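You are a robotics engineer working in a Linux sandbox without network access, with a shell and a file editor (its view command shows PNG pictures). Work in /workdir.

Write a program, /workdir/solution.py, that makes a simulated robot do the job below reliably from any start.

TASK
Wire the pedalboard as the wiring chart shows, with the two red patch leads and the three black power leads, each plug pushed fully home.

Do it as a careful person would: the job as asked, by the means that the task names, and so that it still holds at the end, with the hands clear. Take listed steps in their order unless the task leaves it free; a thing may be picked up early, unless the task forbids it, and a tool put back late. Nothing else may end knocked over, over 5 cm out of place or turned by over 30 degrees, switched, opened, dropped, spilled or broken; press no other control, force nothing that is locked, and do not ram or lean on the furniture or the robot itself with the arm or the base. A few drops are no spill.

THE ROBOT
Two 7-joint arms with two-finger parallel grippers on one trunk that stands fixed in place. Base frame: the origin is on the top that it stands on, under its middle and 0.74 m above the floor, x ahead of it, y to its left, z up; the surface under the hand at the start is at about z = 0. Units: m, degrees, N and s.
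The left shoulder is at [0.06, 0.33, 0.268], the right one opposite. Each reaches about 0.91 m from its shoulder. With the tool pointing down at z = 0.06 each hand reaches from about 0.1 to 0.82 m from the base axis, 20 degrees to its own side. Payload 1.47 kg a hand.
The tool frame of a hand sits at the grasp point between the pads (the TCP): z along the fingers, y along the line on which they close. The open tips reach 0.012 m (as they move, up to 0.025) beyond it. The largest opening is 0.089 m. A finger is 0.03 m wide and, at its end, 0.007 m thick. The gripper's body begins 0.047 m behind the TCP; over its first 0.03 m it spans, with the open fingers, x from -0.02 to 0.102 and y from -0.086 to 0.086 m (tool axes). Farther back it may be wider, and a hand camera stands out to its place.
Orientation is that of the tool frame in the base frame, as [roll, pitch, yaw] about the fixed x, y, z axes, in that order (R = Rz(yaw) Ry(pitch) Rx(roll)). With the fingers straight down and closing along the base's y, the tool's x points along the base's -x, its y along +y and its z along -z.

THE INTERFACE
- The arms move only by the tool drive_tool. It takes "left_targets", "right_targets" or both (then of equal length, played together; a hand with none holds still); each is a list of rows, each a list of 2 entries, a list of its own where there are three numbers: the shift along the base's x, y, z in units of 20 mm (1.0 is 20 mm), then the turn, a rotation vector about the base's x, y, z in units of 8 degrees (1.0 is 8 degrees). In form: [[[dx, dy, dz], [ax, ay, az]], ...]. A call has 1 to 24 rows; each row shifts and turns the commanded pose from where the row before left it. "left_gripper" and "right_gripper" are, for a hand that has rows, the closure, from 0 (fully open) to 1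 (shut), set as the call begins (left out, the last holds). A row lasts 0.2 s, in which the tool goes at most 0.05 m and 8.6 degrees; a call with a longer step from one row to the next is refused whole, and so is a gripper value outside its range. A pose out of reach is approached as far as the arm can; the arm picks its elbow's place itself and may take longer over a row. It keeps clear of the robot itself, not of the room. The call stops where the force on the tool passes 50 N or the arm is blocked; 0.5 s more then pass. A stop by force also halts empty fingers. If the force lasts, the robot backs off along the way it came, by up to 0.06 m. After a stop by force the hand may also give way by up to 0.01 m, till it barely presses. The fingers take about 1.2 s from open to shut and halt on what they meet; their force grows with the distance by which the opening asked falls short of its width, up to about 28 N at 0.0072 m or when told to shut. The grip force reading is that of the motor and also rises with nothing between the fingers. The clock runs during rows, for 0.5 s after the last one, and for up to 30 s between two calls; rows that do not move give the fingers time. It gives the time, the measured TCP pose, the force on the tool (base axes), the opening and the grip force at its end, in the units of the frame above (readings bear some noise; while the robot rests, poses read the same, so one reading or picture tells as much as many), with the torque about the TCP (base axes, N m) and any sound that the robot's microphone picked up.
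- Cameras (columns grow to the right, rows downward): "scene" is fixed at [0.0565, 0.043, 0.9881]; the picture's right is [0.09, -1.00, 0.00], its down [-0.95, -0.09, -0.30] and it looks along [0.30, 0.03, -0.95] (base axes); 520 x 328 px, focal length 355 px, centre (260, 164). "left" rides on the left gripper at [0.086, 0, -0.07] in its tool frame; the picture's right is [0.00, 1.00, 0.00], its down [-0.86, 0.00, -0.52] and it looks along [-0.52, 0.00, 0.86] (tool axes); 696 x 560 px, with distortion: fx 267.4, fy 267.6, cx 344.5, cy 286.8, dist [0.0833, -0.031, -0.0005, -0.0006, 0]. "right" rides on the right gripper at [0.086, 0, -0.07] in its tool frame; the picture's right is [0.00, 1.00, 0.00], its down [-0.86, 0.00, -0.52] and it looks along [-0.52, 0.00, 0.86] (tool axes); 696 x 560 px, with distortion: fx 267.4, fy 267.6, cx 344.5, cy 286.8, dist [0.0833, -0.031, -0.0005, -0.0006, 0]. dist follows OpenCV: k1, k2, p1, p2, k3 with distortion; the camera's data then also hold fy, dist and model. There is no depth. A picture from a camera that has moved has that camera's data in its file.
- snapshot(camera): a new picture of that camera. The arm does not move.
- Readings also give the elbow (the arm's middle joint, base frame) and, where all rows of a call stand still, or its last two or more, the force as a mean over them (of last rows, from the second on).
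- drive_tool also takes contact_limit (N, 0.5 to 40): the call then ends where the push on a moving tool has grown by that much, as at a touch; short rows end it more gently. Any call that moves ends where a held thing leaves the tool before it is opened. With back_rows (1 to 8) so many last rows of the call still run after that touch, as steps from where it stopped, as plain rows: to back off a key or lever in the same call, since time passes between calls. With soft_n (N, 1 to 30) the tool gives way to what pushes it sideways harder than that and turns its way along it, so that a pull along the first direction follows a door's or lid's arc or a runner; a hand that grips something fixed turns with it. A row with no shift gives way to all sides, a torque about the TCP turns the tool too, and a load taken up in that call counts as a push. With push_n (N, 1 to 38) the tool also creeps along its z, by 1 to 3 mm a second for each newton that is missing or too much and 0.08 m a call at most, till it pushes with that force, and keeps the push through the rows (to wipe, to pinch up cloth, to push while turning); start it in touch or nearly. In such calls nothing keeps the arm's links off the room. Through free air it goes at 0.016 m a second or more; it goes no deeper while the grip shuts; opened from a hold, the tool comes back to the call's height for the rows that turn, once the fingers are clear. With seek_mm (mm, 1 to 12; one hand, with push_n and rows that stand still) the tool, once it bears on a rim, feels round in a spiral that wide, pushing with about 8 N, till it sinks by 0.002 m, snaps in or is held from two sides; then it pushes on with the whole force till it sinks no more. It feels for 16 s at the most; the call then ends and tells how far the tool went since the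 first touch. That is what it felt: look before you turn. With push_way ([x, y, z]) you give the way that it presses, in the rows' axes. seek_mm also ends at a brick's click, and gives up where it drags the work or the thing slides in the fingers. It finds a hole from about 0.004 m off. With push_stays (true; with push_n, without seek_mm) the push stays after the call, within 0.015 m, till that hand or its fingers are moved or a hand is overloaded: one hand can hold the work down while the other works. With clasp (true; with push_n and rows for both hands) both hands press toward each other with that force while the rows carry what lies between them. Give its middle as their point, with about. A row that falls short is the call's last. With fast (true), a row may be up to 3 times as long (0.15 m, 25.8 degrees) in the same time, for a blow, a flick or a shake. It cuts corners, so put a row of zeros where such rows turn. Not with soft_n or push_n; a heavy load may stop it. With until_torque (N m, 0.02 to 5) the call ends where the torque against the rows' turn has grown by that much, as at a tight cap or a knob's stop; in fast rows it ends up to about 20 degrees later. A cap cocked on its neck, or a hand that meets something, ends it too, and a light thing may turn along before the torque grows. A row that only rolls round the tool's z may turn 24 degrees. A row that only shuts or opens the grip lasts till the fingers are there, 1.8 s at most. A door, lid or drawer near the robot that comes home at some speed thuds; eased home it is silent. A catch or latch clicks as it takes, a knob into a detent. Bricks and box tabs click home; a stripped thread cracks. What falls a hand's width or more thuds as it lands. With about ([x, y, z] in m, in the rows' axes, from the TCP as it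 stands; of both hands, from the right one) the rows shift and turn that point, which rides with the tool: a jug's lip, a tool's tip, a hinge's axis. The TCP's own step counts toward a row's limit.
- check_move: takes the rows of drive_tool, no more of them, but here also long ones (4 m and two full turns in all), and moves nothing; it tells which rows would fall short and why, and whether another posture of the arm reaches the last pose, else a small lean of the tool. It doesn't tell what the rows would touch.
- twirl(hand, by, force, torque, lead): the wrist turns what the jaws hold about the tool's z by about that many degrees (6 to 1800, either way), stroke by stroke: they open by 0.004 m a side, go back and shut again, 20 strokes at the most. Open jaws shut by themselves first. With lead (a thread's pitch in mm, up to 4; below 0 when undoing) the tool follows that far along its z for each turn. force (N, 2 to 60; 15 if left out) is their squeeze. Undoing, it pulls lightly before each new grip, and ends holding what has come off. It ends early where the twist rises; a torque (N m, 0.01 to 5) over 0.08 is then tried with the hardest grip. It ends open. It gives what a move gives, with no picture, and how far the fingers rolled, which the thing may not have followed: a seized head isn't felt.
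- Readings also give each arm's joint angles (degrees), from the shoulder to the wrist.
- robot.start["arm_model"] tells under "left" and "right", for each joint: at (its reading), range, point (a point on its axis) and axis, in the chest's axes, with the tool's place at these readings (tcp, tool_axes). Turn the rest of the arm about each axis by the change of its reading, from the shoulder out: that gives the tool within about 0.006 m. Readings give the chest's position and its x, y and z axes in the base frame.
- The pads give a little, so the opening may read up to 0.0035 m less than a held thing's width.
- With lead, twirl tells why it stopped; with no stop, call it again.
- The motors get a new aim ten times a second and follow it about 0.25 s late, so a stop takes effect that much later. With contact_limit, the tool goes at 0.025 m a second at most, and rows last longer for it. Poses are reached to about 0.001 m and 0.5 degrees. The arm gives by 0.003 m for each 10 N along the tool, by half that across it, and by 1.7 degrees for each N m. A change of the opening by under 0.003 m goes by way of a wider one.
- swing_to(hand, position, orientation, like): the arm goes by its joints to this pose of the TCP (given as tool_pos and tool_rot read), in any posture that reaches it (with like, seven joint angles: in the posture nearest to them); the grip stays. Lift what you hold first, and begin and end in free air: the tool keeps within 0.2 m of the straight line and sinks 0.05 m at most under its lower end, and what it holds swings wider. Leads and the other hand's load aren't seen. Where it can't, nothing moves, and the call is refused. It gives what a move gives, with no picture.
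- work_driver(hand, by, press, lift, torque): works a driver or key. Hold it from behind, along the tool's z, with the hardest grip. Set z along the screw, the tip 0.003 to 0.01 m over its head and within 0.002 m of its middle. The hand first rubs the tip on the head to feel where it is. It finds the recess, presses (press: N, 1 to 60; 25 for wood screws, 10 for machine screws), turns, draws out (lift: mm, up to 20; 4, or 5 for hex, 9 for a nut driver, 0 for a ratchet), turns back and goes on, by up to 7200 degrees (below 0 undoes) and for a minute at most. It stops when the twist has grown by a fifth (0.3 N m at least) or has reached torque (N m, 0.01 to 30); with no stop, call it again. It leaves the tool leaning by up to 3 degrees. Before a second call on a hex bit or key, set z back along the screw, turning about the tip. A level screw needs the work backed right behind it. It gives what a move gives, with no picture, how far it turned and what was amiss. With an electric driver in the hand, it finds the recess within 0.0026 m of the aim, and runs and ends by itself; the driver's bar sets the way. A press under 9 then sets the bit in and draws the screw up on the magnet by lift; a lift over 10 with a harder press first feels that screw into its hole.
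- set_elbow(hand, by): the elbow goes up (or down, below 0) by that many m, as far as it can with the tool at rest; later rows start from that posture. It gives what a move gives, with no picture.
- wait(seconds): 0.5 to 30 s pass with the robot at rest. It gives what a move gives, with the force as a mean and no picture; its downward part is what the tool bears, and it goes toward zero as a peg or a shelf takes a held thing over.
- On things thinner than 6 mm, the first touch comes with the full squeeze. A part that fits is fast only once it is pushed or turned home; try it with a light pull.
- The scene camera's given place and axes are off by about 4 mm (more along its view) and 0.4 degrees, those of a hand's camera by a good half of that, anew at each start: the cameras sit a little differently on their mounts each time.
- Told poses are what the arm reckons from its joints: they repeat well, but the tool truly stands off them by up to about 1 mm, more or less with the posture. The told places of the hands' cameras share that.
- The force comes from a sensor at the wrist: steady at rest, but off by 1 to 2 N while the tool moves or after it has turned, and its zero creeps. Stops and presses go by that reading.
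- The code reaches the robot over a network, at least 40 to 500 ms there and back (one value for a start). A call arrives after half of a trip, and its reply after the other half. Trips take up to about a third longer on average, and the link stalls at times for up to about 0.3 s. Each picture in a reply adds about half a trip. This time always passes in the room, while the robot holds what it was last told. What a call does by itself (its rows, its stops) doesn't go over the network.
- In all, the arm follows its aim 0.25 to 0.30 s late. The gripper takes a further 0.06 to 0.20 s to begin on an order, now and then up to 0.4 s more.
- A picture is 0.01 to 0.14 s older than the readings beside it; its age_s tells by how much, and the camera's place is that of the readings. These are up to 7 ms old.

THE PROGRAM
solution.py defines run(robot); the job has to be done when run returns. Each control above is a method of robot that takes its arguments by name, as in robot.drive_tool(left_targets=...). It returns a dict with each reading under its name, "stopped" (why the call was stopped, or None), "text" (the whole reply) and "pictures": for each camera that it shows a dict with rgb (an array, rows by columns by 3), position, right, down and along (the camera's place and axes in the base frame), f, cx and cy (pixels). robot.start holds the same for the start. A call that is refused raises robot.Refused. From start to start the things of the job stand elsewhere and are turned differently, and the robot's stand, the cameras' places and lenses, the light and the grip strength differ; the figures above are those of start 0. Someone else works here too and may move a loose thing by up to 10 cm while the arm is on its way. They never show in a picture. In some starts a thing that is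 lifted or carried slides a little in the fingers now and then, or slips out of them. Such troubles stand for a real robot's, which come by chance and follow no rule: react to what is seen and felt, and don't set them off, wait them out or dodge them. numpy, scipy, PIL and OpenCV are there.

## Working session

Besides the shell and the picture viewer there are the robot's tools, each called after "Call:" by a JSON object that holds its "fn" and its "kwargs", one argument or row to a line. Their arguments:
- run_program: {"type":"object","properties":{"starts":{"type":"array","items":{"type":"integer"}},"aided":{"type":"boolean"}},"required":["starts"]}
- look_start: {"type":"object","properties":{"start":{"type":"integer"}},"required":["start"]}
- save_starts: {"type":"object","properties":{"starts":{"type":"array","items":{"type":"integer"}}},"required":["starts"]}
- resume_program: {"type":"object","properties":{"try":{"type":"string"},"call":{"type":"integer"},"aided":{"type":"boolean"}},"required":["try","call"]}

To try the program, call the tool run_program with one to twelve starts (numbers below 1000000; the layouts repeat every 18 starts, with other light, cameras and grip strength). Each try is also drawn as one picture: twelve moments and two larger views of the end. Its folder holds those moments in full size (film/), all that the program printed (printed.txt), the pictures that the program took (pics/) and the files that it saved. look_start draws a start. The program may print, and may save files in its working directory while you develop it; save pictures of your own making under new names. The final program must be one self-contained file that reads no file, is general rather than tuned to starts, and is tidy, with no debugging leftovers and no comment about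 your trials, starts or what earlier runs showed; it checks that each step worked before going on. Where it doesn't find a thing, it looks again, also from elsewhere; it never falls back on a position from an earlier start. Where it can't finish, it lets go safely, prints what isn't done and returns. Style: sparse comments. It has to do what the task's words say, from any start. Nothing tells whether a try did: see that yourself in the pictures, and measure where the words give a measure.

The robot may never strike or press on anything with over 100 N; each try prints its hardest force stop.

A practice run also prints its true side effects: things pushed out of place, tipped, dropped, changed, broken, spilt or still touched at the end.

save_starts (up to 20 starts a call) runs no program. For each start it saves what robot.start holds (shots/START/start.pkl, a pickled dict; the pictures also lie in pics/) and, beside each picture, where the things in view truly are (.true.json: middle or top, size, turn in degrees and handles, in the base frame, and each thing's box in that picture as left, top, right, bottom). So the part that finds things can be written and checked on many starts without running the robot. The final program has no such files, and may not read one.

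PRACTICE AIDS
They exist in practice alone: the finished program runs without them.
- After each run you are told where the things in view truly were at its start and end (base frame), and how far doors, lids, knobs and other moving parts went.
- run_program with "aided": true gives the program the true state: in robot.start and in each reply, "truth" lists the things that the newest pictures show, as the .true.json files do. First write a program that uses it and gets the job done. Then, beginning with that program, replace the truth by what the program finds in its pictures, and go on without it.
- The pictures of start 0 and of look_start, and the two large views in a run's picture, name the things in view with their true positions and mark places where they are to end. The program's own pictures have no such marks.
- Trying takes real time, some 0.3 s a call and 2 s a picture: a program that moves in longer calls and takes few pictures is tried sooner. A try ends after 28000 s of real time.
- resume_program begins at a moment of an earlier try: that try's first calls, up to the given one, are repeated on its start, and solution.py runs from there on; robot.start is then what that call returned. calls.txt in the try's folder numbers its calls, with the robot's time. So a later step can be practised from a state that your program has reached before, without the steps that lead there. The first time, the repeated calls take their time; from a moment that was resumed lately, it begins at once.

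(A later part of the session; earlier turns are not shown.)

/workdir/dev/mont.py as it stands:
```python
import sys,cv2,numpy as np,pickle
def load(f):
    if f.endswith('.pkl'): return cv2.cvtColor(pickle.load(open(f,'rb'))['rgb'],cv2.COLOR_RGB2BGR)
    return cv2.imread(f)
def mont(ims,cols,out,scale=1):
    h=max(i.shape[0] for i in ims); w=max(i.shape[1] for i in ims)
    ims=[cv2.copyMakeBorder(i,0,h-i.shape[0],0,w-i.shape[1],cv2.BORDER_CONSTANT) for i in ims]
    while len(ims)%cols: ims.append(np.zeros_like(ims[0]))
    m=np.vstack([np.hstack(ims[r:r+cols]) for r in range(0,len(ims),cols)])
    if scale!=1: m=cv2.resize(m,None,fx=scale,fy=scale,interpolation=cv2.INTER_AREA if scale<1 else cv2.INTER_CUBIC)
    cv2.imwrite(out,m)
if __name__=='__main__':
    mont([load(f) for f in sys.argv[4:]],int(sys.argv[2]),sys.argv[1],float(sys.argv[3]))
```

```bash
cd /workdir && sed -n 277,378p runs/027_start126/log.txt | cut -c1-200
```

```text
MOVE red 9 [ -76. -251.]
SAB red (0.007, 0, 0)
options [(np.float64(0.43), 'right', [21, -30, 0, 157, 0, 54, -76], 78)]
   [161] 285.6s look_down~ r [344.1, -294.7, 142.0] [-179.9, -13.0, 96.9] J[3,-29,-4,159,14,52,-106] F[0.6, 0.1, 0.7] g21.6 
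   [162] snapshot right look_closely
hover [0.4 3.9 0. ] -1.1 0.99 back 0.019 open 0.025 entry 0 roll 0 risk 0.0 tilt 0.0
options [(np.float64(0.43), 'right', [22, -30, 0, 156, 0, 53, -74], 79)]
   [163] 288.6s pick_up~ r [336.0, -218.7, 159.8] [180.0, 0.0, 96.1] J[22,-30,0,156,0,53,-74] F[0.8, -0.1, 0.8] g21.6 
   [164] check ['right_targets'] 'every row is in reach'
   [165] 290.5s come_down r [336.8, -227.4, 46.5] [-179.8, -0.1, 96.0] J[22,-11,-1,164,0,27,-76] F[0.8, 0.2, 0.6] g24.8 
   [166] 292.2s come_down r [337.4, -226.5, 29.1] [-179.9, -0.2, 95.6] J[22,-6,-1,164,0,22,-75] F[-0.3, -0.2, -0.1] g24.8 
   [167] 293.2s come_down r [337.4, -226.4, 26.7] [180.0, -0.2, 95.6] J[22,-6,-1,164,0,21,-75] F[-0.1, -0.2, -0.2] g24.8 
   [168] 294.9s come_down r [337.1, -226.4, 26.5] [179.6, 0.1, 95.6] J[21,-6,-1,165,-1,21,-74] F[-0.4, -0.2, -0.1] g14.1 
   [169] 299.4s carry r [334.9, -203.0, 109.9] [179.6, 0.1, 95.6] J[24,-22,1,160,0,42,-71] F[0.2, 0.2, -0.4] g14.1 
   [170] 305.7s carry r [404.4, -91.1, 129.7] [179.9, 10.3, 174.9] J[35,-6,2,143,-11,35,-129] F[-0.5, -0.2, -0.1] g14.1 
   [171] snapshot right sight_jack
jacks 9 [3, 5, 6, 7, 9, 10, 11] [-0.1  0.9  0. ] -0.02
   [172] 311.9s carry r [367.7, -117.2, 54.0] [179.9, 0.0, 174.9] J[35,2,0,149,0,30,-140] F[0.1, 0.2, -0.2] g14.1 
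push [-35.2   0.   -0.2] [0. 0. 0.]
   [173] 312.9s push_home r [371.6, -117.6, 54.1] [179.9, 0.0, 174.9] J[35,2,-1,148,0,30,-141] F[-0.2, 0.0, -0.2] g14.1 
push [-31.3  -0.   -0.1] [-0.3 -0.2  0. ]
   [174] 314.0s push_home r [373.9, -117.8, 54.3] [179.9, 0.0, 174.9] J[35,2,-1,148,0,30,-141] F[-0.3, 0.1, -0.3] g14.1 
push [-29.   -0.    0.1] [-0.4 -0.1 -0.1]
   [175] 315.0s push_home r [376.4, -117.9, 54.0] [179.9, 0.0, 174.9] J[34,3,-1,147,0,30,-141] F[0.2, 0.1, -0.3] g14.1 
push [-26.5   0.1  -0.2] [ 0.1 -0.1 -0.1]
   [176] 316.1s push_home r [377.3, -118.5, 53.7] [179.9, 0.0, 174.9] J[34,3,-1,147,0,30,-141] F[-0.3, 0.1, -0.1] g14.1 
push [-25.6  -0.4  -0.5] [-0.4 -0.1  0.1]
   [177] 317.1s push_home r [379.6, -118.6, 53.5] [179.9, 0.0, 174.9] J[34,3,-1,147,0,30,-142] F[-0.2, -0.1, -0.1] g14.1 
push [-23.3  -0.3  -0.7] [-0.3 -0.3  0.1]
   [178] 318.1s push_home r [383.2, -119.1, 53.5] [179.9, 0.0, 175.0] J[34,4,-1,146,0,30,-142] F[-0.9, 1.2, -0.1] g14.1 
push [-19.6  -0.4  -0.7] [-1.1  0.9  0.1]
   [179] 319.2s push_home r [386.5, -118.2, 53.6] [179.8, -0.2, 175.3] J[34,4,-1,146,1,30,-143] F[-1.7, 4.0, -2.1] g14.1 
push [-16.4   0.8  -0.6] [-2.1  3.6 -1.9]
   [180] 320.2s push_home r [391.1, -118.3, 53.3] [179.8, 0.0, 175.1] J[34,5,-1,145,0,30,-143] F[-1.0, 2.5, -0.9] g14.1 
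push [-11.8   1.1  -0.9] [-1.3  2.2 -0.7]
   [181] 321.3s push_home r [394.2, -118.5, 53.1] [179.9, -0.1, 175.1] J[34,5,-1,144,0,31,-143] F[-3.9, 2.6, 1.1] g14.1 
push [-8.7  1.2 -1.1] [-4.2  2.   1.3]
   [182] 322.3s push_home r [396.2, -118.7, 53.2] [179.9, -0.2, 175.1] J[33,5,-1,144,1,31,-144] F[-2.9, 2.7, -0.5] g14.1 
push [-6.7  1.1 -1. ] [-3.2  2.2 -0.3]
   [183] 323.4s push_home r [398.9, -118.9, 53.2] [-180.0, -0.1, 174.9] J[33,6,-1,143,0,31,-143] F[-3.1, 0.7, 1.2] g14.1 
push [-4.   1.2 -1. ] [-3.2  0.2  1.4]
   [184] 324.4s push_home r [400.0, -118.7, 53.2] [-180.0, -0.2, 175.0] J[33,6,-1,143,0,31,-144] F[-5.1, 1.0, 1.7] g14.1 
push [-2.9  1.5 -1. ] [-5.3  0.3  1.9]
   [185] 325.5s push_home r [400.6, -118.9, 53.4] [-179.9, -0.4, 175.0] J[33,6,-1,143,1,31,-144] F[-6.9, 0.6, 1.3] g14.1 
push [-2.3  1.3 -0.8] [-7.  -0.2  1.5]
   [186] 326.5s push_home r [401.4, -118.9, 53.3] [180.0, -0.3, 174.8] J[33,6,-1,143,1,31,-144] F[-8.6, 1.6, 1.4] g14.1 
push [-1.5  1.4 -0.9] [-8.8  0.6  1.6]
   [187] 327.6s push_home r [402.3, -119.0, 53.4] [-179.9, -0.4, 174.8] J[33,6,-1,142,1,32,-144] F[-12.9, 0.8, 3.8] g14.1 
push [-0.6  1.4 -0.8] [-13.   -0.6   4. ]
   [188] 328.6s push_home r [405.3, -119.2, 53.3] [-179.9, -0.4, 174.8] J[33,7,-1,142,1,32,-144] F[-9.4, 1.2, 0.7] g14.1 
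push [ 2.4  1.5 -0.9] [-9.6  0.1  0.9]
   [189] 329.7s push_home r [406.9, -119.5, 53.5] [-179.9, -0.4, 174.8] J[33,7,-2,142,1,32,-144] F[-9.4, 1.3, 0.6] g14.1 
push [ 4.   1.3 -0.7] [-9.6  0.2  0.8]
   [190] 330.7s push_home r [406.9, -119.5, 53.5] [-179.9, -0.4, 174.8] J[33,7,-1,142,1,32,-144] F[-13.1, 1.5, 2.7] g14.1 
push [ 4.   1.3 -0.7] [-13.3   0.1   2.9]
   [191] 331.8s push_home r [406.9, -119.5, 53.5] [-179.8, -0.4, 174.9] J[33,7,-1,142,0,32,-144] F[-17.0, 2.8, 3.8] g14.1 
push [ 4.   1.3 -0.7] [-17.3   1.    4. ]
   [192] 332.8s push_home r [409.6, -120.3, 53.2] [-179.8, -0.1, 175.1] J[33,7,-2,142,0,32,-144] F[-14.9, 1.6, 1.8] g14.1 
push [ 6.8  0.8 -1. ] [-15.1   0.    2. ]
   [193] 333.9s push_home r [412.3, -121.3, 53.5] [-179.7, -0.2, 175.1] J[32,7,-2,141,0,32,-145] F[-13.5, -0.6, -0.4] g14.1 
push [ 9.5  0.  -0.7] [-13.5  -2.   -0.2]
   [194] 334.9s push_home r [413.9, -121.7, 53.3] [-179.7, -0.2, 175.1] J[32,8,-2,141,0,32,-145] F[-13.9, -0.9, -0.2] g14.1 
push [11.2 -0.2 -0.9] [-13.8  -2.4   0. ]
   [195] 336.0s push_home r [413.8, -121.7, 53.3] [-179.8, -0.2, 175.0] J[32,8,-2,141,0,32,-145] F[-2.6, 1.6, -6.3] g14.1 
RESULT (False, np.True_)
   [196] 337.0s is_in_hole r [413.8, -121.6, 53.3] [-179.8, -0.1, 174.8] J[32,8,-2,141,0,32,-144] F[-3.6, -3.4, -5.4] g14.1 
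   [197] 338.1s is_in_hole r [413.8, -121.8, 53.3] [179.9, -0.2, 175.0] J[32,7,-2,141,1,32,-145] F[-0.7, 4.2, -8.7] g14.1 
   [198] 339.1s is_in_hole r [413.8, -121.8, 53.3] [179.9, -0.2, 174.9] J[32,7,-2,141,1,32,-145] F[-4.3, 0.4, -4.3] g14.1 
wiggle [-3.7  4.1  0. ]
   [199] 341.3s insert r [413.7, -121.8, 53.4] [179.9, -0.1, 174.9] J[32,7,-2,141,1,32,-145] F[-1.1, -0.1, 0.2] g20.3 
   [200] 342.4s insert r [410.8, -120.4, 56.6] [179.9, -0.1, 174.9] J[32,7,-1,141,1,32,-145] F[-0.4, -0.1, -0.1] g20.3 
   [201] 343.8s insert r [410.8, -121.2, 56.3] [-179.8, 0.3, 174.8] J[32,6,-2,142,0,32,-144] F[-0.6, -2.7, 0.0] g14.1 
push [ 8.  -0.   2.1] [-0.4 -3.   0.2]
   [202] 344.9s push_home r [410.8, -121.2, 56.3] [-179.8, 0.3, 174.9] J[32,6,-2,142,0,32,-144] F[-3.3, -1.5, 1.7] g14.1 
push [ 8.  -0.   2.1] [-3.2 -2.   1.9]
   [203] 345.9s push_home r [410.9, -121.2, 56.5] [-179.8, -0.1, 174.8] J[32,7,-2,141,0,32,-144] F[-7.4, -0.4, 2.0] g14.1 
push [8.1 0.  2.3] [-7.4 -1.3  2.2]
   [204] 347.0s push_home r [411.1, -121.3, 56.6] [-179.9, -0.3, 174.9] J[32,7,-1,141,0,32,-144] F[-10.5, 0.2, 3.0] g14.1 
push [ 8.3 -0.1  2.4] [-10.6  -1.    3.2]
   [205] 348.0s push_home r [413.1, -121.4, 56.7] [-179.8, -0.4, 174.9] J[32,7,-1,141,0,33,-145] F[-11.1, -0.1, 3.3] g14.1 
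push [10.3  0.   2.5] [-11.1  -1.3   3.5]
   [206] 349.1s push_home r [413.6, -121.4, 56.7] [-179.8, -0.5, 175.0] J[32,7,-1,141,1,33,-145] F[-13.3, 0.5, 2.7] g14.1 
push [10.8  0.1  2.5] [-13.4  -0.9   2.9]
   [207] 350.1s push_home r [413.7, -121.5, 56.7] [-179.7, -0.5, 175.2] J[32,7,-1,141,0,33,-145] F[-17.7, 1.8, 4.8] g14.1 
push [11.  -0.   2.5] [-17.9  -0.    5. ]
   [208] 351.2s push_home r [416.1, -122.6, 56.8] [-179.7, -0.3, 175.3] J[32,7,-2,140,0,33,-145] F[-16.1, 0.3, 2.4] g14.1 
push [13.4 -0.9  2.6] [-16.1  -1.4   2.6]
   [209] 352.2s push_home r [416.0, -122.6, 56.8] [-179.9, -0.2, 175.0] J[32,7,-1,141,0,32,-145] F[-1.9, 2.0, -8.0] g14.1 
RESULT (False, np.True_)
   [210] 355.7s insert r [375.5, -114.5, 58.3] [178.9, 1.7, 173.9] J[34,1,1,149,-1,28,-139] F[10.0, 5.0, -0.2] g14.1 
SETBACK the plug didn't go into FUZZ IN
   [211] 357.0s recover r [373.5, -114.2, 58.2] [179.0, 1.5, 173.4] J[34,1,1,149,-1,28,-138] F[-6.9, 0.6, 0.3] g14.1 stopped in row 1 (right hand): the force on the tool changed by as much as was aske
   [212] 358.4s recover r [374.2, -114.5, 57.9] [178.9, 1.5, 173.3] J[34,1,1,149,0,28,-138] F[-1.5, 0.5, -2.9] g14.1 stopped in row 2 (right hand): the force on the tool changed by as much as was aske
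   [213] 360.2s let_go r [375.4, -114.2, 58.9] [179.0, 1.5, 173.8] J[34,1,1,148,0,28,-139] F[0.0, 0.0, 0.0] g20.0 
   [214] 361.7s let_go r [374.9, -114.5, 88.6] [178.9, 1.5, 173.8] J[33,-4,1,148,0,34,-139] F[0.2, 0.0, -0.6] g20.0 
   [215] 363.5s overview r [375.4, -114.5, 160.3] [178.8, 1.7, 173.9] J[33,-13,1,143,0,48,-140] F[-0.3, -0.1, -0.3] g22.1 
   [216] 365.7s overview~ r [427.9, 17.6, 240.0] [180.0, -24.7, 174.9] J[36,22,-1,86,16,91,-142] F[-0.1, -0.1, 0.0] g22.1 
   [217] snapshot right overview
   [218] 368.1s find_board~ r [375.3, -0.1, 378.6] [179.8, -7.9, -179.9] J[41,2,3,90,6,94,-137] F[0.1, 0.3, 0.1] g22.1 
   [219] snapshot right find_board
   [220] 371.1s overview~ r [409.3, 20.2, 240.1] [-180.0, -24.9, 170.7] J[36,18,1,92,17,88,-137] F[0.0, -0.3, -0.3] g22.1 
   [221] snapshot right overview
```

```bash
cd /workdir && cat dev/replay.py && cat dev/lib.py | head -60 && cat dev/wrap.py
```

```text
exec(open('/workdir/dev/lib.py').read())
np.set_printoptions(suppress=True,linewidth=200)
class R: pass
LINKS=[(POWER,1,6),(POWER,4,8),(POWER,7,10),(PATCH,2,9),(PATCH,3,11)]
def pics(run): return sorted(glob.glob(run+'/p*.pkl'),key=lambda f:int(f.split('/p')[-1].split('_')[0]))
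def pic(run,n): return glob.glob(run+'/p%03d_*'%n)[0]
def SV(f): return LV(f,LP(f)['shift'])
def job_at(run,n):
    f=pic(run,n); v=SV(f); r=R(); r.start=L('shots/%d/start.pkl'%(int(run.split('start')[1])%18))
    J=Job(r); J.board=fit_board([v],Board(*v.p['board']))[0]; J.views=[v]; J.links=LINKS; J.hand=v.p['hand']
    J.seated={j:PATCH if k=='red' else POWER for j,k in v.p['seated'].items()}
    later=[g for g in pics(run)[pics(run).index(f)+1:][:2] if 'find_leads' in g or 'look_from' in g]
    J.look_from=lambda *a,**k: SV(later.pop(0)) if later else v
    return J
def draw_leads(J,v):
    im=bgr(v.rgb)
    for l,c in zip(J.leads,[(0,255,0),(255,255,0),(255,0,255),(0,255,255),(255,128,0)]):
        for u in v.project(l.path)[::2]: cv2.circle(im,(int(u[0]),int(u[1])),1,c,-1)
        for e in l.ends:
            if e is not None: draw_plug(im,v,e,c)
    return im
def draw_grip(im,v,pose,opening,c=(255,255,255)):
    for s in (-1,1):
        poly(im,v.project(pose.point(np.array([(x,s*(opening/2+y),finger_reach(opening)) for x,y in((-.015,0),(.015,0),(.015,.007),(-.015,.007))]))),c,True)
import glob,json,pickle,sys,time,os
import numpy as np, cv2
sys.path.insert(0,'/workdir/dev')
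from mont import mont
for f in sorted(glob.glob('/workdir/src/*.py')): exec(compile(open(f).read(),f,'exec'),globals())
def L(f): return pickle.load(open(f,'rb'))
def bgr(a): return np.ascontiguousarray(np.clip(a,0,255).astype(np.uint8)[...,::-1])
def poly(im,uv,c,closed=False,w=1): cv2.polylines(im,[np.round(np.asarray(uv)*16).astype(np.int32).reshape(-1,1,2)],closed,c,w,cv2.LINE_AA,4)
def draw_board(im,v,B):
    for b in range(4):
        m=box_middle(b); poly(im,v.project(B.world([(0,m-.049,.064),(0,m+.049,.064),(.11,m+.049,.064),(.11,m-.049,.064)])),(0,255,0),True)
def LP(f):
    p=L(f)
    if 'png' in p: p['rgb']=cv2.imdecode(p['png'],1)
    return p
def LV(f,shift=np.zeros(3)):
    p=LP(f); v=View(p,p['state'][p['hand']+'_finger_gap'],shift); v.p=p; return v
def draw_plug(im,v,p,c=(0,255,0)):
    s=beside(p.yaw)*p.kind.radius
    poly(im,v.project(np.array([p.front+s,p.at(-p.kind.body)+s,p.at(-p.kind.body)-s,p.front-s,p.at(p.kind.pin)])),c,True)
    u=v.project(p.middle); cv2.putText(im,'%.2f'%p.score,(int(u[0])-12,int(u[1])-9),0,0.35,c)
def true_plugs(T,kind):
    nm='patch plug' if kind is PATCH else 'power plug'
    return [np.array(t['centre']) for t in T if t['name']==nm]
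def centre_of(p): return p.at((p.kind.pin-p.kind.body-p.kind.relief)/2)
def note(*a): print(*a)


# ---- development logging ----
import pickle as _pk, time as _tm, sys as _sys, traceback as _tb
_lf=open('log.txt','w',buffering=1)
def note(*a): print(*a,file=_lf)
def _r3(x): return [round(float(v),1) for v in x]
class _Log:
    def __init__(s,robot):
        s._r=robot; s.start=robot.start; s.Refused=robot.Refused; s.n=0; s.last=robot.start; s.truth=robot.start.get('truth')
    def snapshot(s,camera):
        r=s._r.snapshot(camera=camera); s.n+=1
        p=dict(r['pictures'][camera]); p['png']=cv2.imencode('.png',p.pop('rgb'))[1]
        p['state']={k:v for k,v in s.last.items() if k not in('pictures','text','arm_model','truth')}
        p['truth']=s.truth=r.get('truth'); p['hand']=camera
        f=_sys._getframe(1); p['shift']=getattr(f.f_locals.get('self'),'camera_shift',{}).get(camera)
        f=f.f_back
        while f.f_code.co_name in('look_from','look_down','<listcomp>'): f=f.f_back
        if f.f_code.co_name=='<listcomp>': f=f.f_back
        p['where']=f.f_code.co_name
        job=f.f_locals.get('self'); b=getattr(job,'board',None)
        p['board']=None if b is None else (b.origin,b.yaw); p['seated']={j:k.name for j,k in getattr(job,'seated',{}).items()}
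        _pk.dump(p,open('p%03d_%s.pkl'%(s.n,p['where'].strip('_')),'wb'))
        note('   [%d] snapshot %s %s'%(s.n,camera,p['where']))
        return r
    def check_move(s,**k):
        r=s._r.check_move(**k); s.n+=1; note('   [%d] check'%s.n,list(k),repr(r.get('text'))[:400]); return r
    def __getattr__(s,name):
        def call(**k):
            r=getattr(s._r,name)(**k); s.n+=1; s.last=r
            hs=[h for h in('left','right') if h+'_targets' in k or k.get('hand')==h]
            ex=[l for l in r['text'].split('\n') if not l.startswith(('left_','right_','chest','time','left joints','right joints'))]
            f=_sys._getframe(1)
            while f.f_code.co_name in('go','move','grip','swing','begin','look_from','<listcomp>'): f=f.f_back
            note('   [%d] %.1fs %s%s'%(s.n,r['time_s'],f.f_code.co_name,'~' if name=='swing_to' else ''),*['%s %s %s J%s F%s g%.1f'%(h[0],_r3(np.array(r[h+'_tool_pos'])*1000),r[h+'_tool_rot'],str([round(j) for j in r[h+'_joint angles']]).replace(' ',''),r[h+'_wrist_force'],r[h+'_finger_gap']*1000) for h in hs],' | '.join(ex)[:300])
            return r
        return call
_run=run
def run(robot):
    t=_tm.time(); c=_tm.process_time()
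    try: _run(_Log(robot))
    except Exception:
        note(_tb.format_exc()); raise
    finally: note('real',round(_tm.time()-t),'cpu',round(_tm.process_time()-c))
```

```bash
cd /workdir && grep -n "passed its limit" runs/027_start135/log.txt | head -3; awk '/^MOVE/{n++} n>=1 && n<=2' runs/027_start135/log.txt | cut -c1-260 | head -70; tail -30 runs/027_start135/log.txt | cut -c1-200
```

```text
81:   [52] 85.1s come_down r [355.2, -130.4, 25.9] [179.9, -0.3, 89.4] J[65,5,-30,153,7,23,-60] F[-1.2, -0.9, 3.2] g15.9 stops so far: 1, the hardest at 50 N | stopped in row 9 (right hand): the force on the tool passed its limit at 50 N (the readings are from after the stop); the commanded pose is now the measured one
82:SETBACK the right hand didn't get there: stopped in row 9 (right hand): the force on the tool passed its limit at 50 N (the readings are from after the stop); the commanded pose is now the measured one
MOVE black 8 [ -33. -191.]
SAB black (0.007, 0, 0)
options [(np.float64(1.85), 'right', [79, -12, -34, 143, -29, 40, -22], 89)]
   [31] 43.9s park~ l [229.9, 310.3, 519.9] [-179.9, 0.0, -151.2] J[9,-42,-1,100,0,122,-143] F[-0.2, 0.2, -0.2] g21.9 
   [32] 46.4s look_down~ r [383.4, -201.7, 142.8] [179.9, -12.9, 89.5] J[17,-19,-1,152,18,44,-86] F[-1.6, 1.9, 0.3] g21.9 
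   [33] snapshot right look_closely
hover [ 1.5 -0.5  0. ] -0.5 0.97 back 0.019 open 0.022 entry -80 roll 16 risk 1.74 tilt 0.4
options [(np.float64(1.55), 'right', [79, -12, -34, 142, -29, 40, -22], 90)]
   [34] 49.5s pick_up~ r [380.4, -49.4, 160.0] [163.8, 0.2, 88.8] J[76,-11,-31,142,-28,39,-23] F[-1.1, 1.6, 0.5] g21.9 
   [35] check ['right_targets'] 'every row is in reach'
   [36] 51.3s come_down r [379.8, -57.6, 49.8] [164.3, -0.1, 89.1] J[73,7,-31,148,-26,16,-22] F[-1.3, 1.6, 0.2] g21.9 
   [37] 52.9s come_down r [379.8, -56.4, 33.9] [164.3, -0.2, 89.2] J[72,11,-30,148,-25,12,-22] F[0.4, 0.3, 0.1] g21.9 
   [38] 53.8s come_down r [379.9, -56.5, 32.2] [164.4, -0.1, 89.2] J[72,11,-30,148,-25,12,-22] F[-1.7, -1.3, 6.1] g21.9 
SETBACK a finger came down on something
   [39] 55.5s let_go r [380.0, -56.0, 33.5] [164.3, -0.1, 89.2] J[72,11,-30,148,-25,12,-22] F[1.0, -0.1, 1.4] g27.5 
   [40] 56.6s let_go r [379.3, -56.4, 60.6] [164.3, -0.2, 89.2] J[72,5,-30,148,-27,18,-22] F[0.4, -0.1, -0.3] g28.1 
   [41] 58.0s overview r [379.4, -57.4, 158.8] [164.1, -0.2, 89.2] J[72,-12,-28,144,-28,38,-24] F[-0.1, 0.1, -0.2] g21.9 
   [42] 61.2s overview~ r [415.6, 55.2, 240.5] [179.7, -24.8, 178.7] J[40,26,-1,80,17,93,-141] F[0.9, -1.9, 0.0] g21.9 
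   [43] snapshot right overview
lead red 2.7 (None, [-155.0, 157.0], 93, 0.84) (None, [-125.0, -310.0], -86, 0.88)
lead red 3.3 (None, [-32.0, -336.0], -83, 0.88) (None, [-89.0, 127.0], 98, 0.88)
lead black 6.3 (None, [-206.0, 47.0], 96, 0.95) (None, [-172.0, -322.0], -86, 0.9)
lead black 24.3 (None, [-115.0, -156.0], -98, 0.87) (None, [-69.0, 213.0], 83, 0.82)
lead black 34.4 (None, [-37.0, 182.0], 90, 0.69) (None, [-34.0, -191.0], -90, 0.75)
hindrances [0.0, 0.21, 0.0, 0.26, 0.9]
plan [('black', [-37, 182, -34, -191], (4, 8)), ('red', [-32, -336, -89, 127], (2, 9)), ('black', [-115, -156, -69, 213], (1, 6)), ('red', [-155, 157, -125, -310], (3, 11)), ('black', [-206, 47, -172, -322], (7, 10))] 2.5 [0.4, 0.4, 0.0, 0.0, 1.0, 0.0, 0.0, 0.
MOVE black 8 [ -34. -191.]
SAB black (0, 0, 0)
options [(np.float64(1.67), 'right', [86, -12, -40, 141, -30, 40, -20], 90)]
   [44] 68.8s look_down~ r [382.3, -203.3, 142.4] [-180.0, -13.0, 88.5] J[18,-19,-2,153,17,44,-85] F[-0.1, -0.1, 0.0] g21.9 
   [45] snapshot right look_closely
hover [1.2 0.2 0. ] 1.0 0.96 back 0.019 open 0.016 entry -85 roll 16 risk 1.54 tilt 0.4
options [(np.float64(1.7), 'right', [86, -12, -40, 142, -30, 40, -21], 89)]
   [46] 72.1s pick_up~ r [379.1, -44.3, 159.8] [164.0, 0.1, 89.2] J[82,-11,-36,142,-29,40,-22] F[0.1, 0.0, 0.0] g21.9 
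   [47] check ['right_targets'] 'every row is in reach'
   [48] 74.0s come_down r [379.7, -45.5, 49.5] [164.1, 0.1, 89.7] J[80,9,-36,147,-22,16,-24] F[0.0, 0.1, 0.2] g15.9 
   [49] 75.6s come_down r [379.2, -45.2, 32.6] [164.1, 0.1, 89.7] J[78,12,-34,147,-21,12,-25] F[-0.1, 0.0, 0.1] g15.9 
   [50] 76.5s come_down r [379.4, -44.9, 29.3] [164.1, 0.0, 89.7] J[78,13,-34,147,-20,12,-25] F[-0.1, 0.0, 0.1] g15.9 
   [51] 82.1s come_down r [371.5, -128.3, 30.4] [169.8, -0.5, 89.6] J[70,4,-37,156,-14,12,-42] F[2.7, 0.1, 4.8] g16.5 
   [52] 85.1s come_down r [355.2, -130.4, 25.9] [179.9, -0.3, 89.4] J[65,5,-30,153,7,23,-60] F[-1.2, -0.9, 3.2] g15.9 stops so far: 1, the hardest at 50 N | stopped in row 9 (right hand): the force on the tool passed its limit at 50 N (the readings are from af
SETBACK the right hand didn't get there: stopped in row 9 (right hand): the force on the tool passed its limit at 50 N (the readings are from after the stop); the commanded pose is now the measured one
   [53] 86.2s let_go r [355.1, -130.5, 25.8] [179.9, -0.3, 89.4] J[65,5,-30,153,7,23,-60] F[-0.4, -0.1, 0.9] g21.9 stops so far: 1, the hardest at 50 N
   [54] 87.4s let_go r [355.4, -130.4, 55.5] [179.9, -0.3, 89.4] J[65,-2,-31,152,-2,29,-54] F[-0.3, -0.1, -0.1] g21.9 stops so far: 1, the hardest at 50 N
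   [55] 88.8s overview r [355.1, -130.3, 159.3] [179.8, -0.4, 89.4] J[61,-19,-27,146,-11,51,-47] F[0.0, -0.3, -0.5] g21.9 stops so far: 1, the hardest at 50 N
   [56] 91.6s overview~ r [415.6, 54.9, 240.1] [179.9, -24.8, 178.8] J[41,26,-1,80,16,93,-141] F[1.2, -2.1, -0.2] g21.9 stops so far: 1, the hardest at 50 N
   [57] snapshot right overview
lead red 5.3 (None, [-34.0, -337.0], -70, 0.87) (None, [-89.0, 126.0], 98, 0.88)
lead red 3.4 (None, [-155.0, 157.0], 93, 0.85) (None, [-125.0, -309.0], -87, 0.87)
lead black 7.5 (None, [-205.0, 48.0], 96, 0.95) (None, [-172.0, -323.0], -86, 0.91)
lead black 29.7 (None, [-63.0, -190.0], -89, 0.86) (None, [-36.0, 180.0], 90, 0.67)
lead black 25.9 (None, [-115.0, -156.0], -97, 0.85) (None, [-69.0, 214.0], 83, 0.81)
hindrances [0.21, 0.0, 0.0, 0.53, 0.26]
plan [('black', [-63, -190, -36, 180], (4, 8)), ('black', [-115, -156, -69, 214], (7, 10)), ('red', [-34, -337, -89, 126], (3, 11)), ('red', [-155, 157, -125, -309], (2, 9)), ('black', [-205, 48, -172, -323], (1, 6))] 2.04 [0.8, 0.3, 0.0, 0.0, 0.4, 0.2, 0.0, 0
push [-1.6  0.4  0.3] [-0.2 -0.8  0. ]
   [514] 847.6s push_home r [406.3, -4.1, 56.1] [-179.7, -0.1, -179.4] J[41,17,2,127,-2,37,-136] F[-4.0, -1.7, 1.8] g10.8 stops so far: 1, the hardest at 50 N
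push [-1.5  0.4  0.4] [-4.1 -1.6  1.8]
   [515] 848.6s push_home r [406.9, -4.2, 56.0] [-179.8, -0.2, -179.3] J[41,17,3,127,-1,37,-136] F[-5.9, -1.0, 2.1] g10.8 stops so far: 1, the hardest at 50 N
push [-0.9  0.3  0.3] [-6.  -0.9  2.1]
   [516] 849.5s push_home r [407.3, -4.2, 56.0] [-179.7, -0.3, -179.3] J[41,17,3,126,-1,37,-137] F[-8.9, -1.7, 3.4] g10.8 stops so far: 1, the hardest at 50 N
push [-0.5  0.3  0.3] [-9.  -1.5  3.4]
   [517] 850.5s push_home r [407.4, -4.2, 56.1] [-179.6, -0.5, -179.2] J[40,17,3,126,-1,37,-137] F[-12.4, -2.3, 3.6] g10.8 stops so far: 1, the hardest at 50 N
push [-0.4  0.3  0.4] [-12.5  -2.1   3.6]
   [518] 851.4s push_home r [407.5, -4.2, 56.4] [-179.6, -0.7, -179.1] J[40,17,3,126,-1,38,-137] F[-15.8, -1.6, 4.6] g10.8 stops so far: 1, the hardest at 50 N
push [-0.3  0.3  0.7] [-15.9  -1.4   4.6]
   [519] 852.4s push_home r [407.3, -4.3, 56.3] [-180.0, -0.3, -179.1] J[40,17,3,127,-1,37,-137] F[-1.1, 2.8, -4.6] g10.8 stops so far: 1, the hardest at 50 N
RESULT (False, np.False_)
   [520] 853.3s is_in_hole r [407.3, -4.2, 56.3] [-179.8, -0.3, -179.4] J[40,17,3,126,-1,37,-136] F[-2.9, 0.2, -3.0] g10.8 stops so far: 1, the hardest at 50 N
   [521] 854.3s is_in_hole r [407.3, -4.5, 56.3] [179.9, -0.3, -179.0] J[40,17,3,127,-1,36,-137] F[-1.1, 4.7, -5.1] g10.8 stops so far: 1, the hardest at 50 N
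   [522] 855.2s is_in_hole r [407.3, -4.4, 56.3] [-179.9, -0.3, -179.2] J[40,17,3,127,-1,37,-137] F[-2.1, 1.8, -3.6] g10.8 stops so far: 1, the hardest at 50 N
wiggle [0.2 4.7 1.8]
   [523] 856.8s let_go r [407.4, -4.3, 56.4] [-179.9, -0.3, -179.3] J[40,17,3,127,-1,37,-137] F[-0.1, -0.4, -0.1] g20.8 stops so far: 1, the hardest at 50 N
   [524] 858.2s let_go r [409.3, -5.5, 88.6] [-180.0, 0.0, -179.6] J[40,13,3,126,-1,41,-137] F[-0.1, -0.2, -0.3] g20.8 stops so far: 1, the hardest at 50 N
   [525] 860.0s overview r [409.0, -5.8, 160.3] [-179.9, 0.0, -179.6] J[39,6,4,122,-1,53,-137] F[-0.2, -0.1, -0.1] g21.6 stops so far: 1, the hardest at 50 N
   [526] 861.8s overview~ r [421.1, 51.9, 239.8] [180.0, -24.7, -179.7] J[39,27,0,79,15,94,-142] F[0.1, -0.6, 0.3] g21.6 stops so far: 1, the hardest at 50 N
   [527] snapshot right overview
   [528] 864.3s loose_plugs~ r [447.2, 152.4, 150.1] [180.0, -25.0, -179.9] J[47,53,-6,50,22,96,-139] F[-0.5, -0.4, 0.0] g21.6 stops so far: 1, the hardest at 50 N
   [529] snapshot right loose_plugs
stands {4: 0.5, 8: 0.0, 7: 0.0, 3: 0.0, 2: 0.0, 1: -0.5, 6: 0.0}
   [530] 866.8s loose_plugs~ r [447.2, -48.3, 150.4] [179.7, -24.9, -179.9] J[30,23,0,99,13,80,-155] F[-0.3, -0.4, 0.5] g21.6 stops so far: 1, the hardest at 50 N
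   [531] snapshot right loose_plugs
stands {4: 0.6, 8: -0.2, 7: -0.1, 10: 0.1, 11: -0.0, 3: -0.3, 9: 0.2, 6: -0.1}
   [532] 869.7s park~ r [230.0, -310.1, 520.4] [179.9, -0.2, 151.3] J[9,-42,-1,100,0,122,-144] F[-0.9, 0.0, 0.1] g21.6 stops so far: 1, the hardest at 50 N
real 1630 cpu 94
```

```bash
cd /workdir && sed -n 262,302p src/60_job.py && cat src/55_grasp.py && cat src/50_arms.py && cat src/00_head.py
```

```text
        for turn in (0, 2 * np.pi, -2 * np.pi):
            way = grip.turned(turn).way_down()
            if abs(way[0].yaw - onward[0].yaw) < 3.7:
                way += self.way_free(way[-1]) if pinned else []
                ways.append(way + self.way_up(way[-1], grip.tilt) + onward)
        return ways

    # Handling

    def come_down(self, grip):
        """Sets the fingers down, slides them into place and shuts them. Returns the pose they shut in."""
        first, *others = grip.turned(np.pi * round((self.arms.aim[self.hand].yaw - grip.poses[0].yaw) / np.pi)).poses
        self.entries.append(first)
        self.move(first.shifted(0.02 * UP), gap=grip.opening, step=0.03)
        for goal, limit, slack in ((first.shifted(0.003 * UP), {"contact_limit": 4}, 0.0035), (first, {}, 0.0015)):
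            self.arms.move(self.hand, goal, step=0.005, **limit)
            if self.arms.pose(self.hand).place[2] > goal.place[2] + slack:
                raise Setback("a finger came down on something")
        if others:
            self.move(*others, step=0.005, turn=0.02, contact_limit=8)
        self.arms.grip(self.hand, 0.0)
        return self.arms.pose(self.hand)

    def look_closely(self, plug):
        """The grip on a plug, as it looks from straight above."""
        view = self.look_down(plug.middle, plug.yaw)
        fits = [polish_plug(view, p) for p in find_plugs(view, self.board, plug.kind, plug.middle, (0.03, 0.03)) + [plug]]
        near = [p for p in fits if np.linalg.norm(p.middle - plug.middle) < 0.012 and p.score > 0.3]
        if not near:
            raise Setback("the plug has moved")
        best = max(near, key=lambda p: p.score)
        seen = max((p for p in near if abs(wrap(p.yaw - plug.yaw)) < 0.3), key=lambda p: p.score, default=None)
        if seen is None or best.score > seen.score + 0.25:
            self.corrected = [replace(best, score=1.0)] * (best.score > 0.55)
            raise Setback("the plug lies otherwise than it seemed")
        grip = self.grip_for(seen, view)
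        if grip.risk >= AGAINST_BOARD:
            raise Setback("the plug lies against the board")
        note("hover", np.round((seen.middle - plug.middle) * 1000, 1), round(np.degrees(wrap(seen.yaw - plug.yaw)), 1), round(seen.score, 2), "back", grip.back, "open", grip.opening, "entry", round(1000 * (grip.poses[0].place - grip.poses[-1].place) @ heading(seen.yaw)), "roll", round(np.degrees(grip.poses[0].roll)), "risk", round(grip.risk, 2), "tilt", grip.tilt)
        return grip



AGAINST_BOARD = 10
# A finger and its links: how far they stand out from its pad, and how high above its tip.
FINGER_OUTLINE = np.array([(0, 0), (7, 0), (7, 9), (13, 9), (13, 20), (13, 30), (13, 41), (20, 49), (28, 57),
                           (35, 59.5), (42, 62), (49, 64), (52, 68), (49, 76)]) / 1000


@dataclass
class Grip:
    """The hand comes down at the first pose, slides through the others and shuts at the last.

    back is how far the TCP then stands behind the plug's front or, on a cable, behind its tail."""
    poses: list
    opening: float
    back: float
    risk: float
    tilt: float = 0.0

    def turned(self, yaw):
        return replace(self, poses=[pose.turned(yaw) for pose in self.poses])

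    def way_down(self):
        return [at_height(self.poses[0], SWING_Z), *self.poses]


def on_table(place, yaw, opening, roll=0.0):
    """The pose with the fingertips on either side of a place, just above the table."""
    height = 0.0008 + (opening / 2 + 0.007) * abs(np.sin(roll))
    return Pose.putting([0, 0, finger_reach(opening)], place * [1, 1, 0] + height * UP, yaw, 0.0, roll)


def hits_board(board, seated, poses, opening):
    """Whether the hand, coming down to one of these poses, would touch the board or a plug in it."""
    hull = [(x, side * (opening / 2 + out), finger_reach(opening) - up)
            for x in (-0.015, -0.005, 0.005, 0.015) for side in (-1, 1) for out, up in FINGER_OUTLINE]
    hull += [(x, y, -0.049) for x in (-0.03, 0, 0.03) for y in np.linspace(-0.055, 0.055, 5)]
    hull += [(x, y, -0.06) for x in (0.075, 0.1) for y in (-0.02, 0.02)]
    x, y, z = board.local(np.concatenate([pose.point(np.array(hull)) for pose in poses])).T
    blocks = [(PLATE_FRONT, PLATE_BACK, 0, PLATE_HALF, BOX_FOOT), (0, BOX_DEPTH, 0, 0.223, BOX_TOP), (0.012, BOX_DEPTH, 0, 0.21, KNOB_TOP)]
    blocks += [(-0.046, 0, JACK_ALONG[jack], 0.006, JACK_Z + 0.007) for jack in seated]
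    margin = 0.0025
    return any(((x > near - margin) & (x < far + margin) & (abs(y - middle) < half + margin) & (z < top + margin)).any()
               for near, far, middle, half, top in blocks)


def clutter(view, place, yaw, radius, opening, reach):
    """What lies in the way of the right and of the left finger beside a round thing, mm by mm along it.

    A cable across one finger adds up to about 2."""
    sight = place * [1, 1, 0] - view.place
    inner = radius * np.hypot(1, (sight @ beside(yaw)) / sight[2]) + 0.0022
    across = np.array([[-1], [1]]) * np.arange(inner, opening / 2 + 0.0085, 0.001)
    along = np.arange(-reach, reach + 1)[:, None, None, None] / 1000
    points = place * [1, 1, 0] + radius * UP + along * heading(yaw) + across[..., None] * beside(yaw)
    found = np.where(view.sees(points), ramp(view.at(view.layers, points)[..., 2], 0.45, 0.8), 0.1)
    return found.sum(axis=2) / 18


def pushing_aside(place, yaw, opening, side, lean, aside, leaning):
    """The finger on one side starts raised and pushes a plug away. leaning is how much of the lean is left, step by step."""
    return [on_table(place - share * side * aside * beside(yaw), yaw, opening, side * lean * left)
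            for share, left in zip(np.linspace(0, 1, len(leaning)), leaning)]


def leaning_ways(place, yaw, radius, opening):
    """Ways to end upright with a plug between the fingers: at once, or leaning away from something tall."""
    yield [on_table(place, yaw, opening)]
    for lean, aside, side in itertools.product(np.radians((6, 11, 16, 22)), (0.008, 0.017, 0.028, 0.04), (1, -1)):
        if (opening + 0.007) * np.sin(lean) < 2 * radius - 0.002 and aside < 0.012 + 0.12 * lean:
            yield pushing_aside(place, yaw, opening, side, lean, aside, np.linspace(1, 0, 4))


def times_near(place, places, reach):
    return sum(np.linalg.norm((place - other)[:2]) < reach for other in places)


def plug_grip(view, board, seated, plug, tried):
    """The least hindered grip on a plug that lies on the table.

    Cables across it are ploughed away along its axis; a finger steps over one that lies alongside."""
    grips = []
    for back, slack in itertools.product((0.019, 0.024, 0.029), (0.011, 0.005)):
        place, opening = plug.at(-back), 2 * plug.kind.radius + slack
        lanes = clutter(view, place, plug.yaw, plug.kind.radius, opening, 116)
        free = (way for way in leaning_ways(place, plug.yaw, plug.kind.radius, opening) if not hits_board(board, seated, way, opening))
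        ways = [(way, lanes.sum(axis=1)) for way in itertools.islice(free, 2)]
        for side, (low, high) in ((1, lanes.T), (-1, lanes.T[::-1])):
            way = pushing_aside(place, plug.yaw, opening, side, 0.0056 / (opening + 0.007), 0.016 + slack / 2, (1, 1, 1, 1, 0))
            if not hits_board(board, seated, way, opening):
                ways.append((way, low + 0.004 + 0.02 * high + np.maximum(high - 0.36, 0)))
        for poses, lane in ways:
            alike = [pose.place for pose in tried if np.sign(pose.roll) == np.sign(poses[0].roll)]
            base = 1.2 * abs(poses[0].roll) + 25 * (back - 0.019) + 0.1 * (slack < 0.01) + 0.4 * times_near(place, alike, 0.05)
            for entry in range(-100, 61, 5):
                shift = entry / 1000 * heading(plug.yaw)
                under = lane[entry + 100:entry + 133].sum()
                swept = lane[min(entry, 0) + 100:max(entry, 0) + 133].sum()
                risk = base + min(under, 4) + 0.06 * min(swept, 15) + 0.005 * abs(entry) + 0.1 * (entry < 0)
                risk += 0.4 * times_near(poses[0].place + shift, alike, 0.009)
                lead_in = [poses[0].shifted(share * shift) for share in (1, 0.5)] if entry else []
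                grips.append(Grip(lead_in + poses, opening, back, risk, 0.4 * (lanes[130:175].sum() > 0.7)))
    for grip in sorted(grips, key=lambda grip: grip.risk):
        if not hits_board(board, seated, grip.poses[:2], grip.opening):
            return grip
    return Grip([], 0.0, 0.0, AGAINST_BOARD)


def cable_grips(view, board, seated, lead, tried):
    """Some grips on a lead's cable near its first end, the least hindered first."""
    grips = []
    for k in range(6, min(len(lead.path) - 8, 60)):
        way = lead.path[k - 3] - lead.path[k + 3]
        pose = on_table(lead.path[k], np.arctan2(way[1], way[0]), 0.016)
        stretch = lead.path[k - 3:k + 4]
        shown = (view.at(view.layers, stretch)[:, lead.kind.layer] * view.sees(stretch) * ~behind_board(view, board, stretch)).mean()
        risk = clutter(view, pose.place, pose.yaw, 0.0035, 0.016, 16).sum() + 4 * max(0.6 - shown, 0) + 7 * k * TRACE_STEP
        if shown > 0.3 and board.local(pose.place)[0] < PLATE_BACK and not hits_board(board, seated, [pose], 0.02):
            grips.append(Grip([pose], 0.016, k * TRACE_STEP, risk))
    for _ in range(min(len(grips), 6)):
        yield min(grips, key=lambda grip: grip.risk + times_near(grip.poses[0].place, [pose.place for pose in tried], 0.015))


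def centred(view, kind, grip):
    """The same grip on a cable, moved sideways to where this view shows the cable. None if it shows none."""
    pose = grip.poses[0]
    offsets = np.linspace(-0.008, 0.008, 17)[:, None] * beside(pose.yaw)
    points = np.array([*pose.place[:2], kind.cable_radius]) + offsets + np.linspace(-0.012, 0.012, 13)[:, None, None] * heading(pose.yaw)
    shown = view.at(view.layers, points)[..., kind.layer].mean(axis=0) - 30 * np.linalg.norm(offsets, axis=1)
    return replace(grip, poses=[pose.shifted(offsets[np.argmax(shown)])]) if shown.max() > 0.15 else None


def cramped(place):
    """By how much a place is too near the robot, or too far from it, for both arms to work there."""
    near, far = (np.hypot(place[0] - 0.06, abs(place[1]) + offset) for offset in (-0.33, 0.33))
    return max(0.17 - np.hypot(*place[:2]), 0.27 - near, far - 0.68, 0)


def crowding(view, board, middle, yaw):
    """How ill a place suits a plug: for what lies there, and for being near the board or hard to reach."""
    along, across = np.meshgrid(np.linspace(-0.03, 0.03, 31), np.linspace(-0.028, 0.028, 29))
    points = middle * [1, 1, 0] + along[..., None] * heading(yaw) + across[..., None] * beside(yaw)
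    return 25 * view.at(view.layers, points, 0.3)[..., 2].mean() + out_of_bounds(board, middle, 0.09)


def out_of_bounds(board, place, clearance):
    x, y, _ = board.local(place)
    return 100 * (max(x + clearance, 0) + max(-x - 0.28, 0) + max(abs(y) - 0.28, 0) + cramped(place))


def free_side(view, board, side):
    """A clear place for a plug at one side of the table, pointing outward."""
    yaw = board.yaw + side * np.pi / 2
    places = [board.world([x, side * y, GRIP_Z]) for y in (0.28, 0.25, 0.22) for x in np.linspace(-0.1, -0.24, 8)]
    return Pose(min(places, key=lambda place: crowding(view, board, place, yaw) - 10 * abs(board.local(place)[1])), yaw)


def free_place(view, board, lead, start, ahead):
    """Where to take a hand, which holds a lead so far behind its first plug's middle, so that the plug will lie clear."""
    anchor = lead.ends[1]
    length = lead.kind.cable - ahead + lead.kind.body / 2
    stiff = ramp(ahead, 0.13, 0.05)
    old = start.place + ahead * heading(start.yaw) if ahead < 0.03 else lead.path[0]
    places = []
    for way, distance, turn in itertools.product(np.arange(0, 6.28, 0.393), (0.02, 0.05, 0.08, 0.11, 0.15, 0.2), (0, -0.6, 0.6)):
        pose = Pose(start.place + distance * heading(way), start.yaw + turn)
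        trail = stiff * heading(pose.yaw) + (1 - stiff) * (old - pose.place) / np.linalg.norm(old - pose.place)
        yaw = np.arctan2(trail[1], trail[0])
        middle = pose.place + ahead * heading(yaw)
        cost = crowding(view, board, middle, yaw) + out_of_bounds(board, pose.place, 0.075) + 5 * distance + 0.3 * abs(turn)
        if ahead > 0.03:
            cost += 20 * max(heading(way) @ heading(start.yaw) - 0.3 * stiff, 0) + 2 * (np.linalg.norm((middle - old)[:2]) < 0.04)
        if anchor is not None:
            stretch = np.linalg.norm((pose.place - anchor.tail)[:2]) - length
            cost += 10 * max(stretch, 0) if anchor.jack is None else 300 * max(stretch + 0.05, 0)
        places.append((cost, pose))
    return min(places, key=lambda place: place[0])[1]
class Arms:
    """Moves the hands through waypoints and keeps track of what they were told."""
    FULL_GAP = 0.0888

    def __init__(self, robot):
        self.robot = robot
        self.reading = robot.start
        self.sounds = ""
        self.chains = {hand: Chain(robot.start, hand) for hand in HANDS}
        self.aim = {hand: self._measured(hand, 0.0) for hand in HANDS}
        self.camera_shift = {hand: np.zeros(3) for hand in HANDS}

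    def _measured(self, hand, near):
        turned = Rotation.from_euler("xyz", self.reading[f"{hand}_tool_rot"], degrees=True)
        yaw, pitch, roll = (turned * Rotation.from_euler("y", -np.pi)).as_euler("ZYX")
        return Pose(np.array(self.reading[f"{hand}_tool_pos"], float), near + wrap(yaw - near), -pitch, roll)

    def pose(self, hand):
        return self._measured(hand, self.aim[hand].yaw)

    def force(self, hand):
        return np.array(self.reading[f"{hand}_wrist_force"], float)

    def gap(self, hand):
        return self.reading[f"{hand}_finger_gap"]

    def heard(self, sound):
        """Whether there was such a sound since this was last asked."""
        was, self.sounds = sound in self.sounds, self.sounds.replace(sound, "")
        return was

    @staticmethod
    def _rows(course):
        return [[((b.place - a.place) / 0.02).tolist(),
                 ((b.rotation() * a.rotation().inv()).as_rotvec(degrees=True) / 8).tolist()]
                for a, b in zip(course, course[1:])]

    def can_follow(self, hand, waypoints):
        rows = self._rows(course_through([self.aim[hand], *waypoints], 0.4, 1.0))
        return "fall short" not in self.robot.check_move(**{f"{hand}_targets": rows[:24]})["text"]

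    def move(self, hand, *waypoints, gap=None, step=0.04, turn=0.13, rest=0, loaded=False, **options):
        """Plays waypoints. Returns False if the hand was stopped or fell short."""
        course = course_through([self.aim[hand], *waypoints], step, turn) + [waypoints[-1]] * rest
        if gap is not None:
            options[f"{hand}_gripper"] = float(np.clip(1 - gap / self.FULL_GAP, 0, 1))
        for first in range(0, len(course) - 1, 24):
            part = course[first:first + 25]
            self.reading = self.robot.drive_tool(**{f"{hand}_targets": self._rows(part)}, **options)
            self.sounds += " ".join(line for line in self.reading["text"].splitlines() if line.startswith("heard"))
            error = self._measured(hand, part[-1].yaw).numbers() - part[-1].numbers()
            allowed = 0.008 + 0.0005 * loaded * np.linalg.norm(self.force(hand))
            failed = self.reading["stopped"] or np.linalg.norm(error / [1, 1, 1, 8, 8, 8]) > allowed
            # Under load the hand gives way while its command stands; a free hand's command goes on from near where it is.
            share = 1 if failed or "push_n" in options else 0 if loaded else 0.3
            self.aim[hand] = Pose.of(part[-1].numbers() + share * error)
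            if failed:
                return False
        return True

    def grip(self, hand, gap):
        return self.move(hand, self.aim[hand], gap=gap, loaded=True)

    def swing(self, hand, pose, joints):
        """The robot's search for a way may fail by chance, so it is asked several times."""
        for _ in range(4):
            try:
                self.reading = self.robot.swing_to(hand=hand, position=pose.place.tolist(), like=np.degrees(joints).tolist(),
                                                   orientation=pose.rotation().as_euler("xyz", degrees=True).tolist())
            except self.robot.Refused as refusal:
                note("REFUSED", hand, np.round(pose.numbers(), 2), np.degrees(joints).round(), refusal)
                continue
            self.aim[hand] = self._measured(hand, pose.yaw)
            if abs(np.degrees(joints) - self.reading[f"{hand}_joint angles"]).max() > 15: note("POSTURE", np.degrees(joints).round(), self.reading[f"{hand}_joint angles"])
            return not self.reading["stopped"]
        return False

    def look(self, hand):
        return View(self.robot.snapshot(camera=hand)["pictures"][hand], self.gap(hand), self.camera_shift[hand])


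"""Wires the pedalboard as its chart shows: reads the chart, traces the leads, plugs them in."""
import itertools
from dataclasses import dataclass, replace
from functools import cached_property

import cv2
import numpy as np
from scipy import ndimage
from scipy.optimize import least_squares, minimize
from scipy.spatial.transform import Rotation

UP = np.array([0.0, 0.0, 1.0])
SIDES = {"left": 1, "right": -1}
HANDS = tuple(SIDES)

BOXES = ("TUNER", "ECHO", "SUPPLY", "FUZZ")
BOX_PITCH, BOX_WIDTH, BOX_DEPTH = 0.115, 0.099, 0.110
BOX_FOOT, BOX_TOP, KNOB_TOP = 0.020, 0.064, 0.078
JACK_PITCH, JACK_Z = 0.033, 0.035
JACK_ALONG = np.array([(1.5 - b) * BOX_PITCH + (1 - j) * JACK_PITCH for b in range(4) for j in range(3)])
JACK_NAMES = [f"{box} {port}" for box in BOXES
              for port in (("9 V", "12 V", "18 V") if box == "SUPPLY" else ("IN", "DC", "OUT"))]
PLATE_FRONT, PLATE_BACK, PLATE_HALF = -0.007, 0.121, 0.240

TRUNK_FOOT = 0.055
GRIP_Z, TRAVEL_Z, SWING_Z = 0.0262, 0.11, 0.16
CAMERA_AT = np.array([0.086, 0.0, -0.07])
CAMERA_AXES = np.array([[0.0, 1.0, 0.0], [-0.856, 0.0, -0.517], [-0.517, 0.0, 0.856]])
TIP_SEEN, JACK_SEEN = -0.001, 0.0026
SHIFTS = np.array([(x, y, 0) for x in np.linspace(-0.005, 0.005, 51) for y in np.linspace(-0.005, 0.005, 51)])
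# Takes a colour, relative to the table's, apart into wood, red and grey.
UNMIX = np.linalg.inv([[1, 1, 1], [1, 0.3, 0.33], [1, 1.17, 1.54]]).astype(np.float32)


@dataclass(frozen=True)
class Kind:
    name: str
    layer: int
    radius: float
    body: float
    pin: float
    cable: float
    cable_radius: float
    relief: float = 0.010


PATCH = Kind("red", 0, 0.007, 0.030, 0.028, 0.428, 0.0023)
POWER = Kind("black", 1, 0.0055, 0.028, 0.010, 0.331, 0.0018)
KINDS = (PATCH, POWER)


def heading(yaw):
    return np.array([np.cos(yaw), np.sin(yaw), 0.0])


def beside(yaw):
    return np.array([-np.sin(yaw), np.cos(yaw), 0.0])


def wrap(angle):
    return (angle + np.pi) % (2 * np.pi) - np.pi


def ramp(x, zero, one):
    return np.clip((x - zero) / (one - zero), 0, 1).astype(np.float32)


def sample(image, uv, outside=0.0):
    """Bilinear lookup at pixel places of any shape (..., 2)."""
    flat = np.asarray(uv, np.float32).reshape(-1, 2)
    padded = np.zeros((-(-len(flat) // 1024) * 1024, 2), np.float32)
    padded[:len(flat)] = flat
    values = cv2.remap(image, padded.reshape(-1, 1024, 2), None, cv2.INTER_LINEAR, borderValue=(outside,) * 4)
    return values.reshape(len(padded), -1)[:len(flat)].reshape(np.shape(uv)[:-1] + image.shape[2:])
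```

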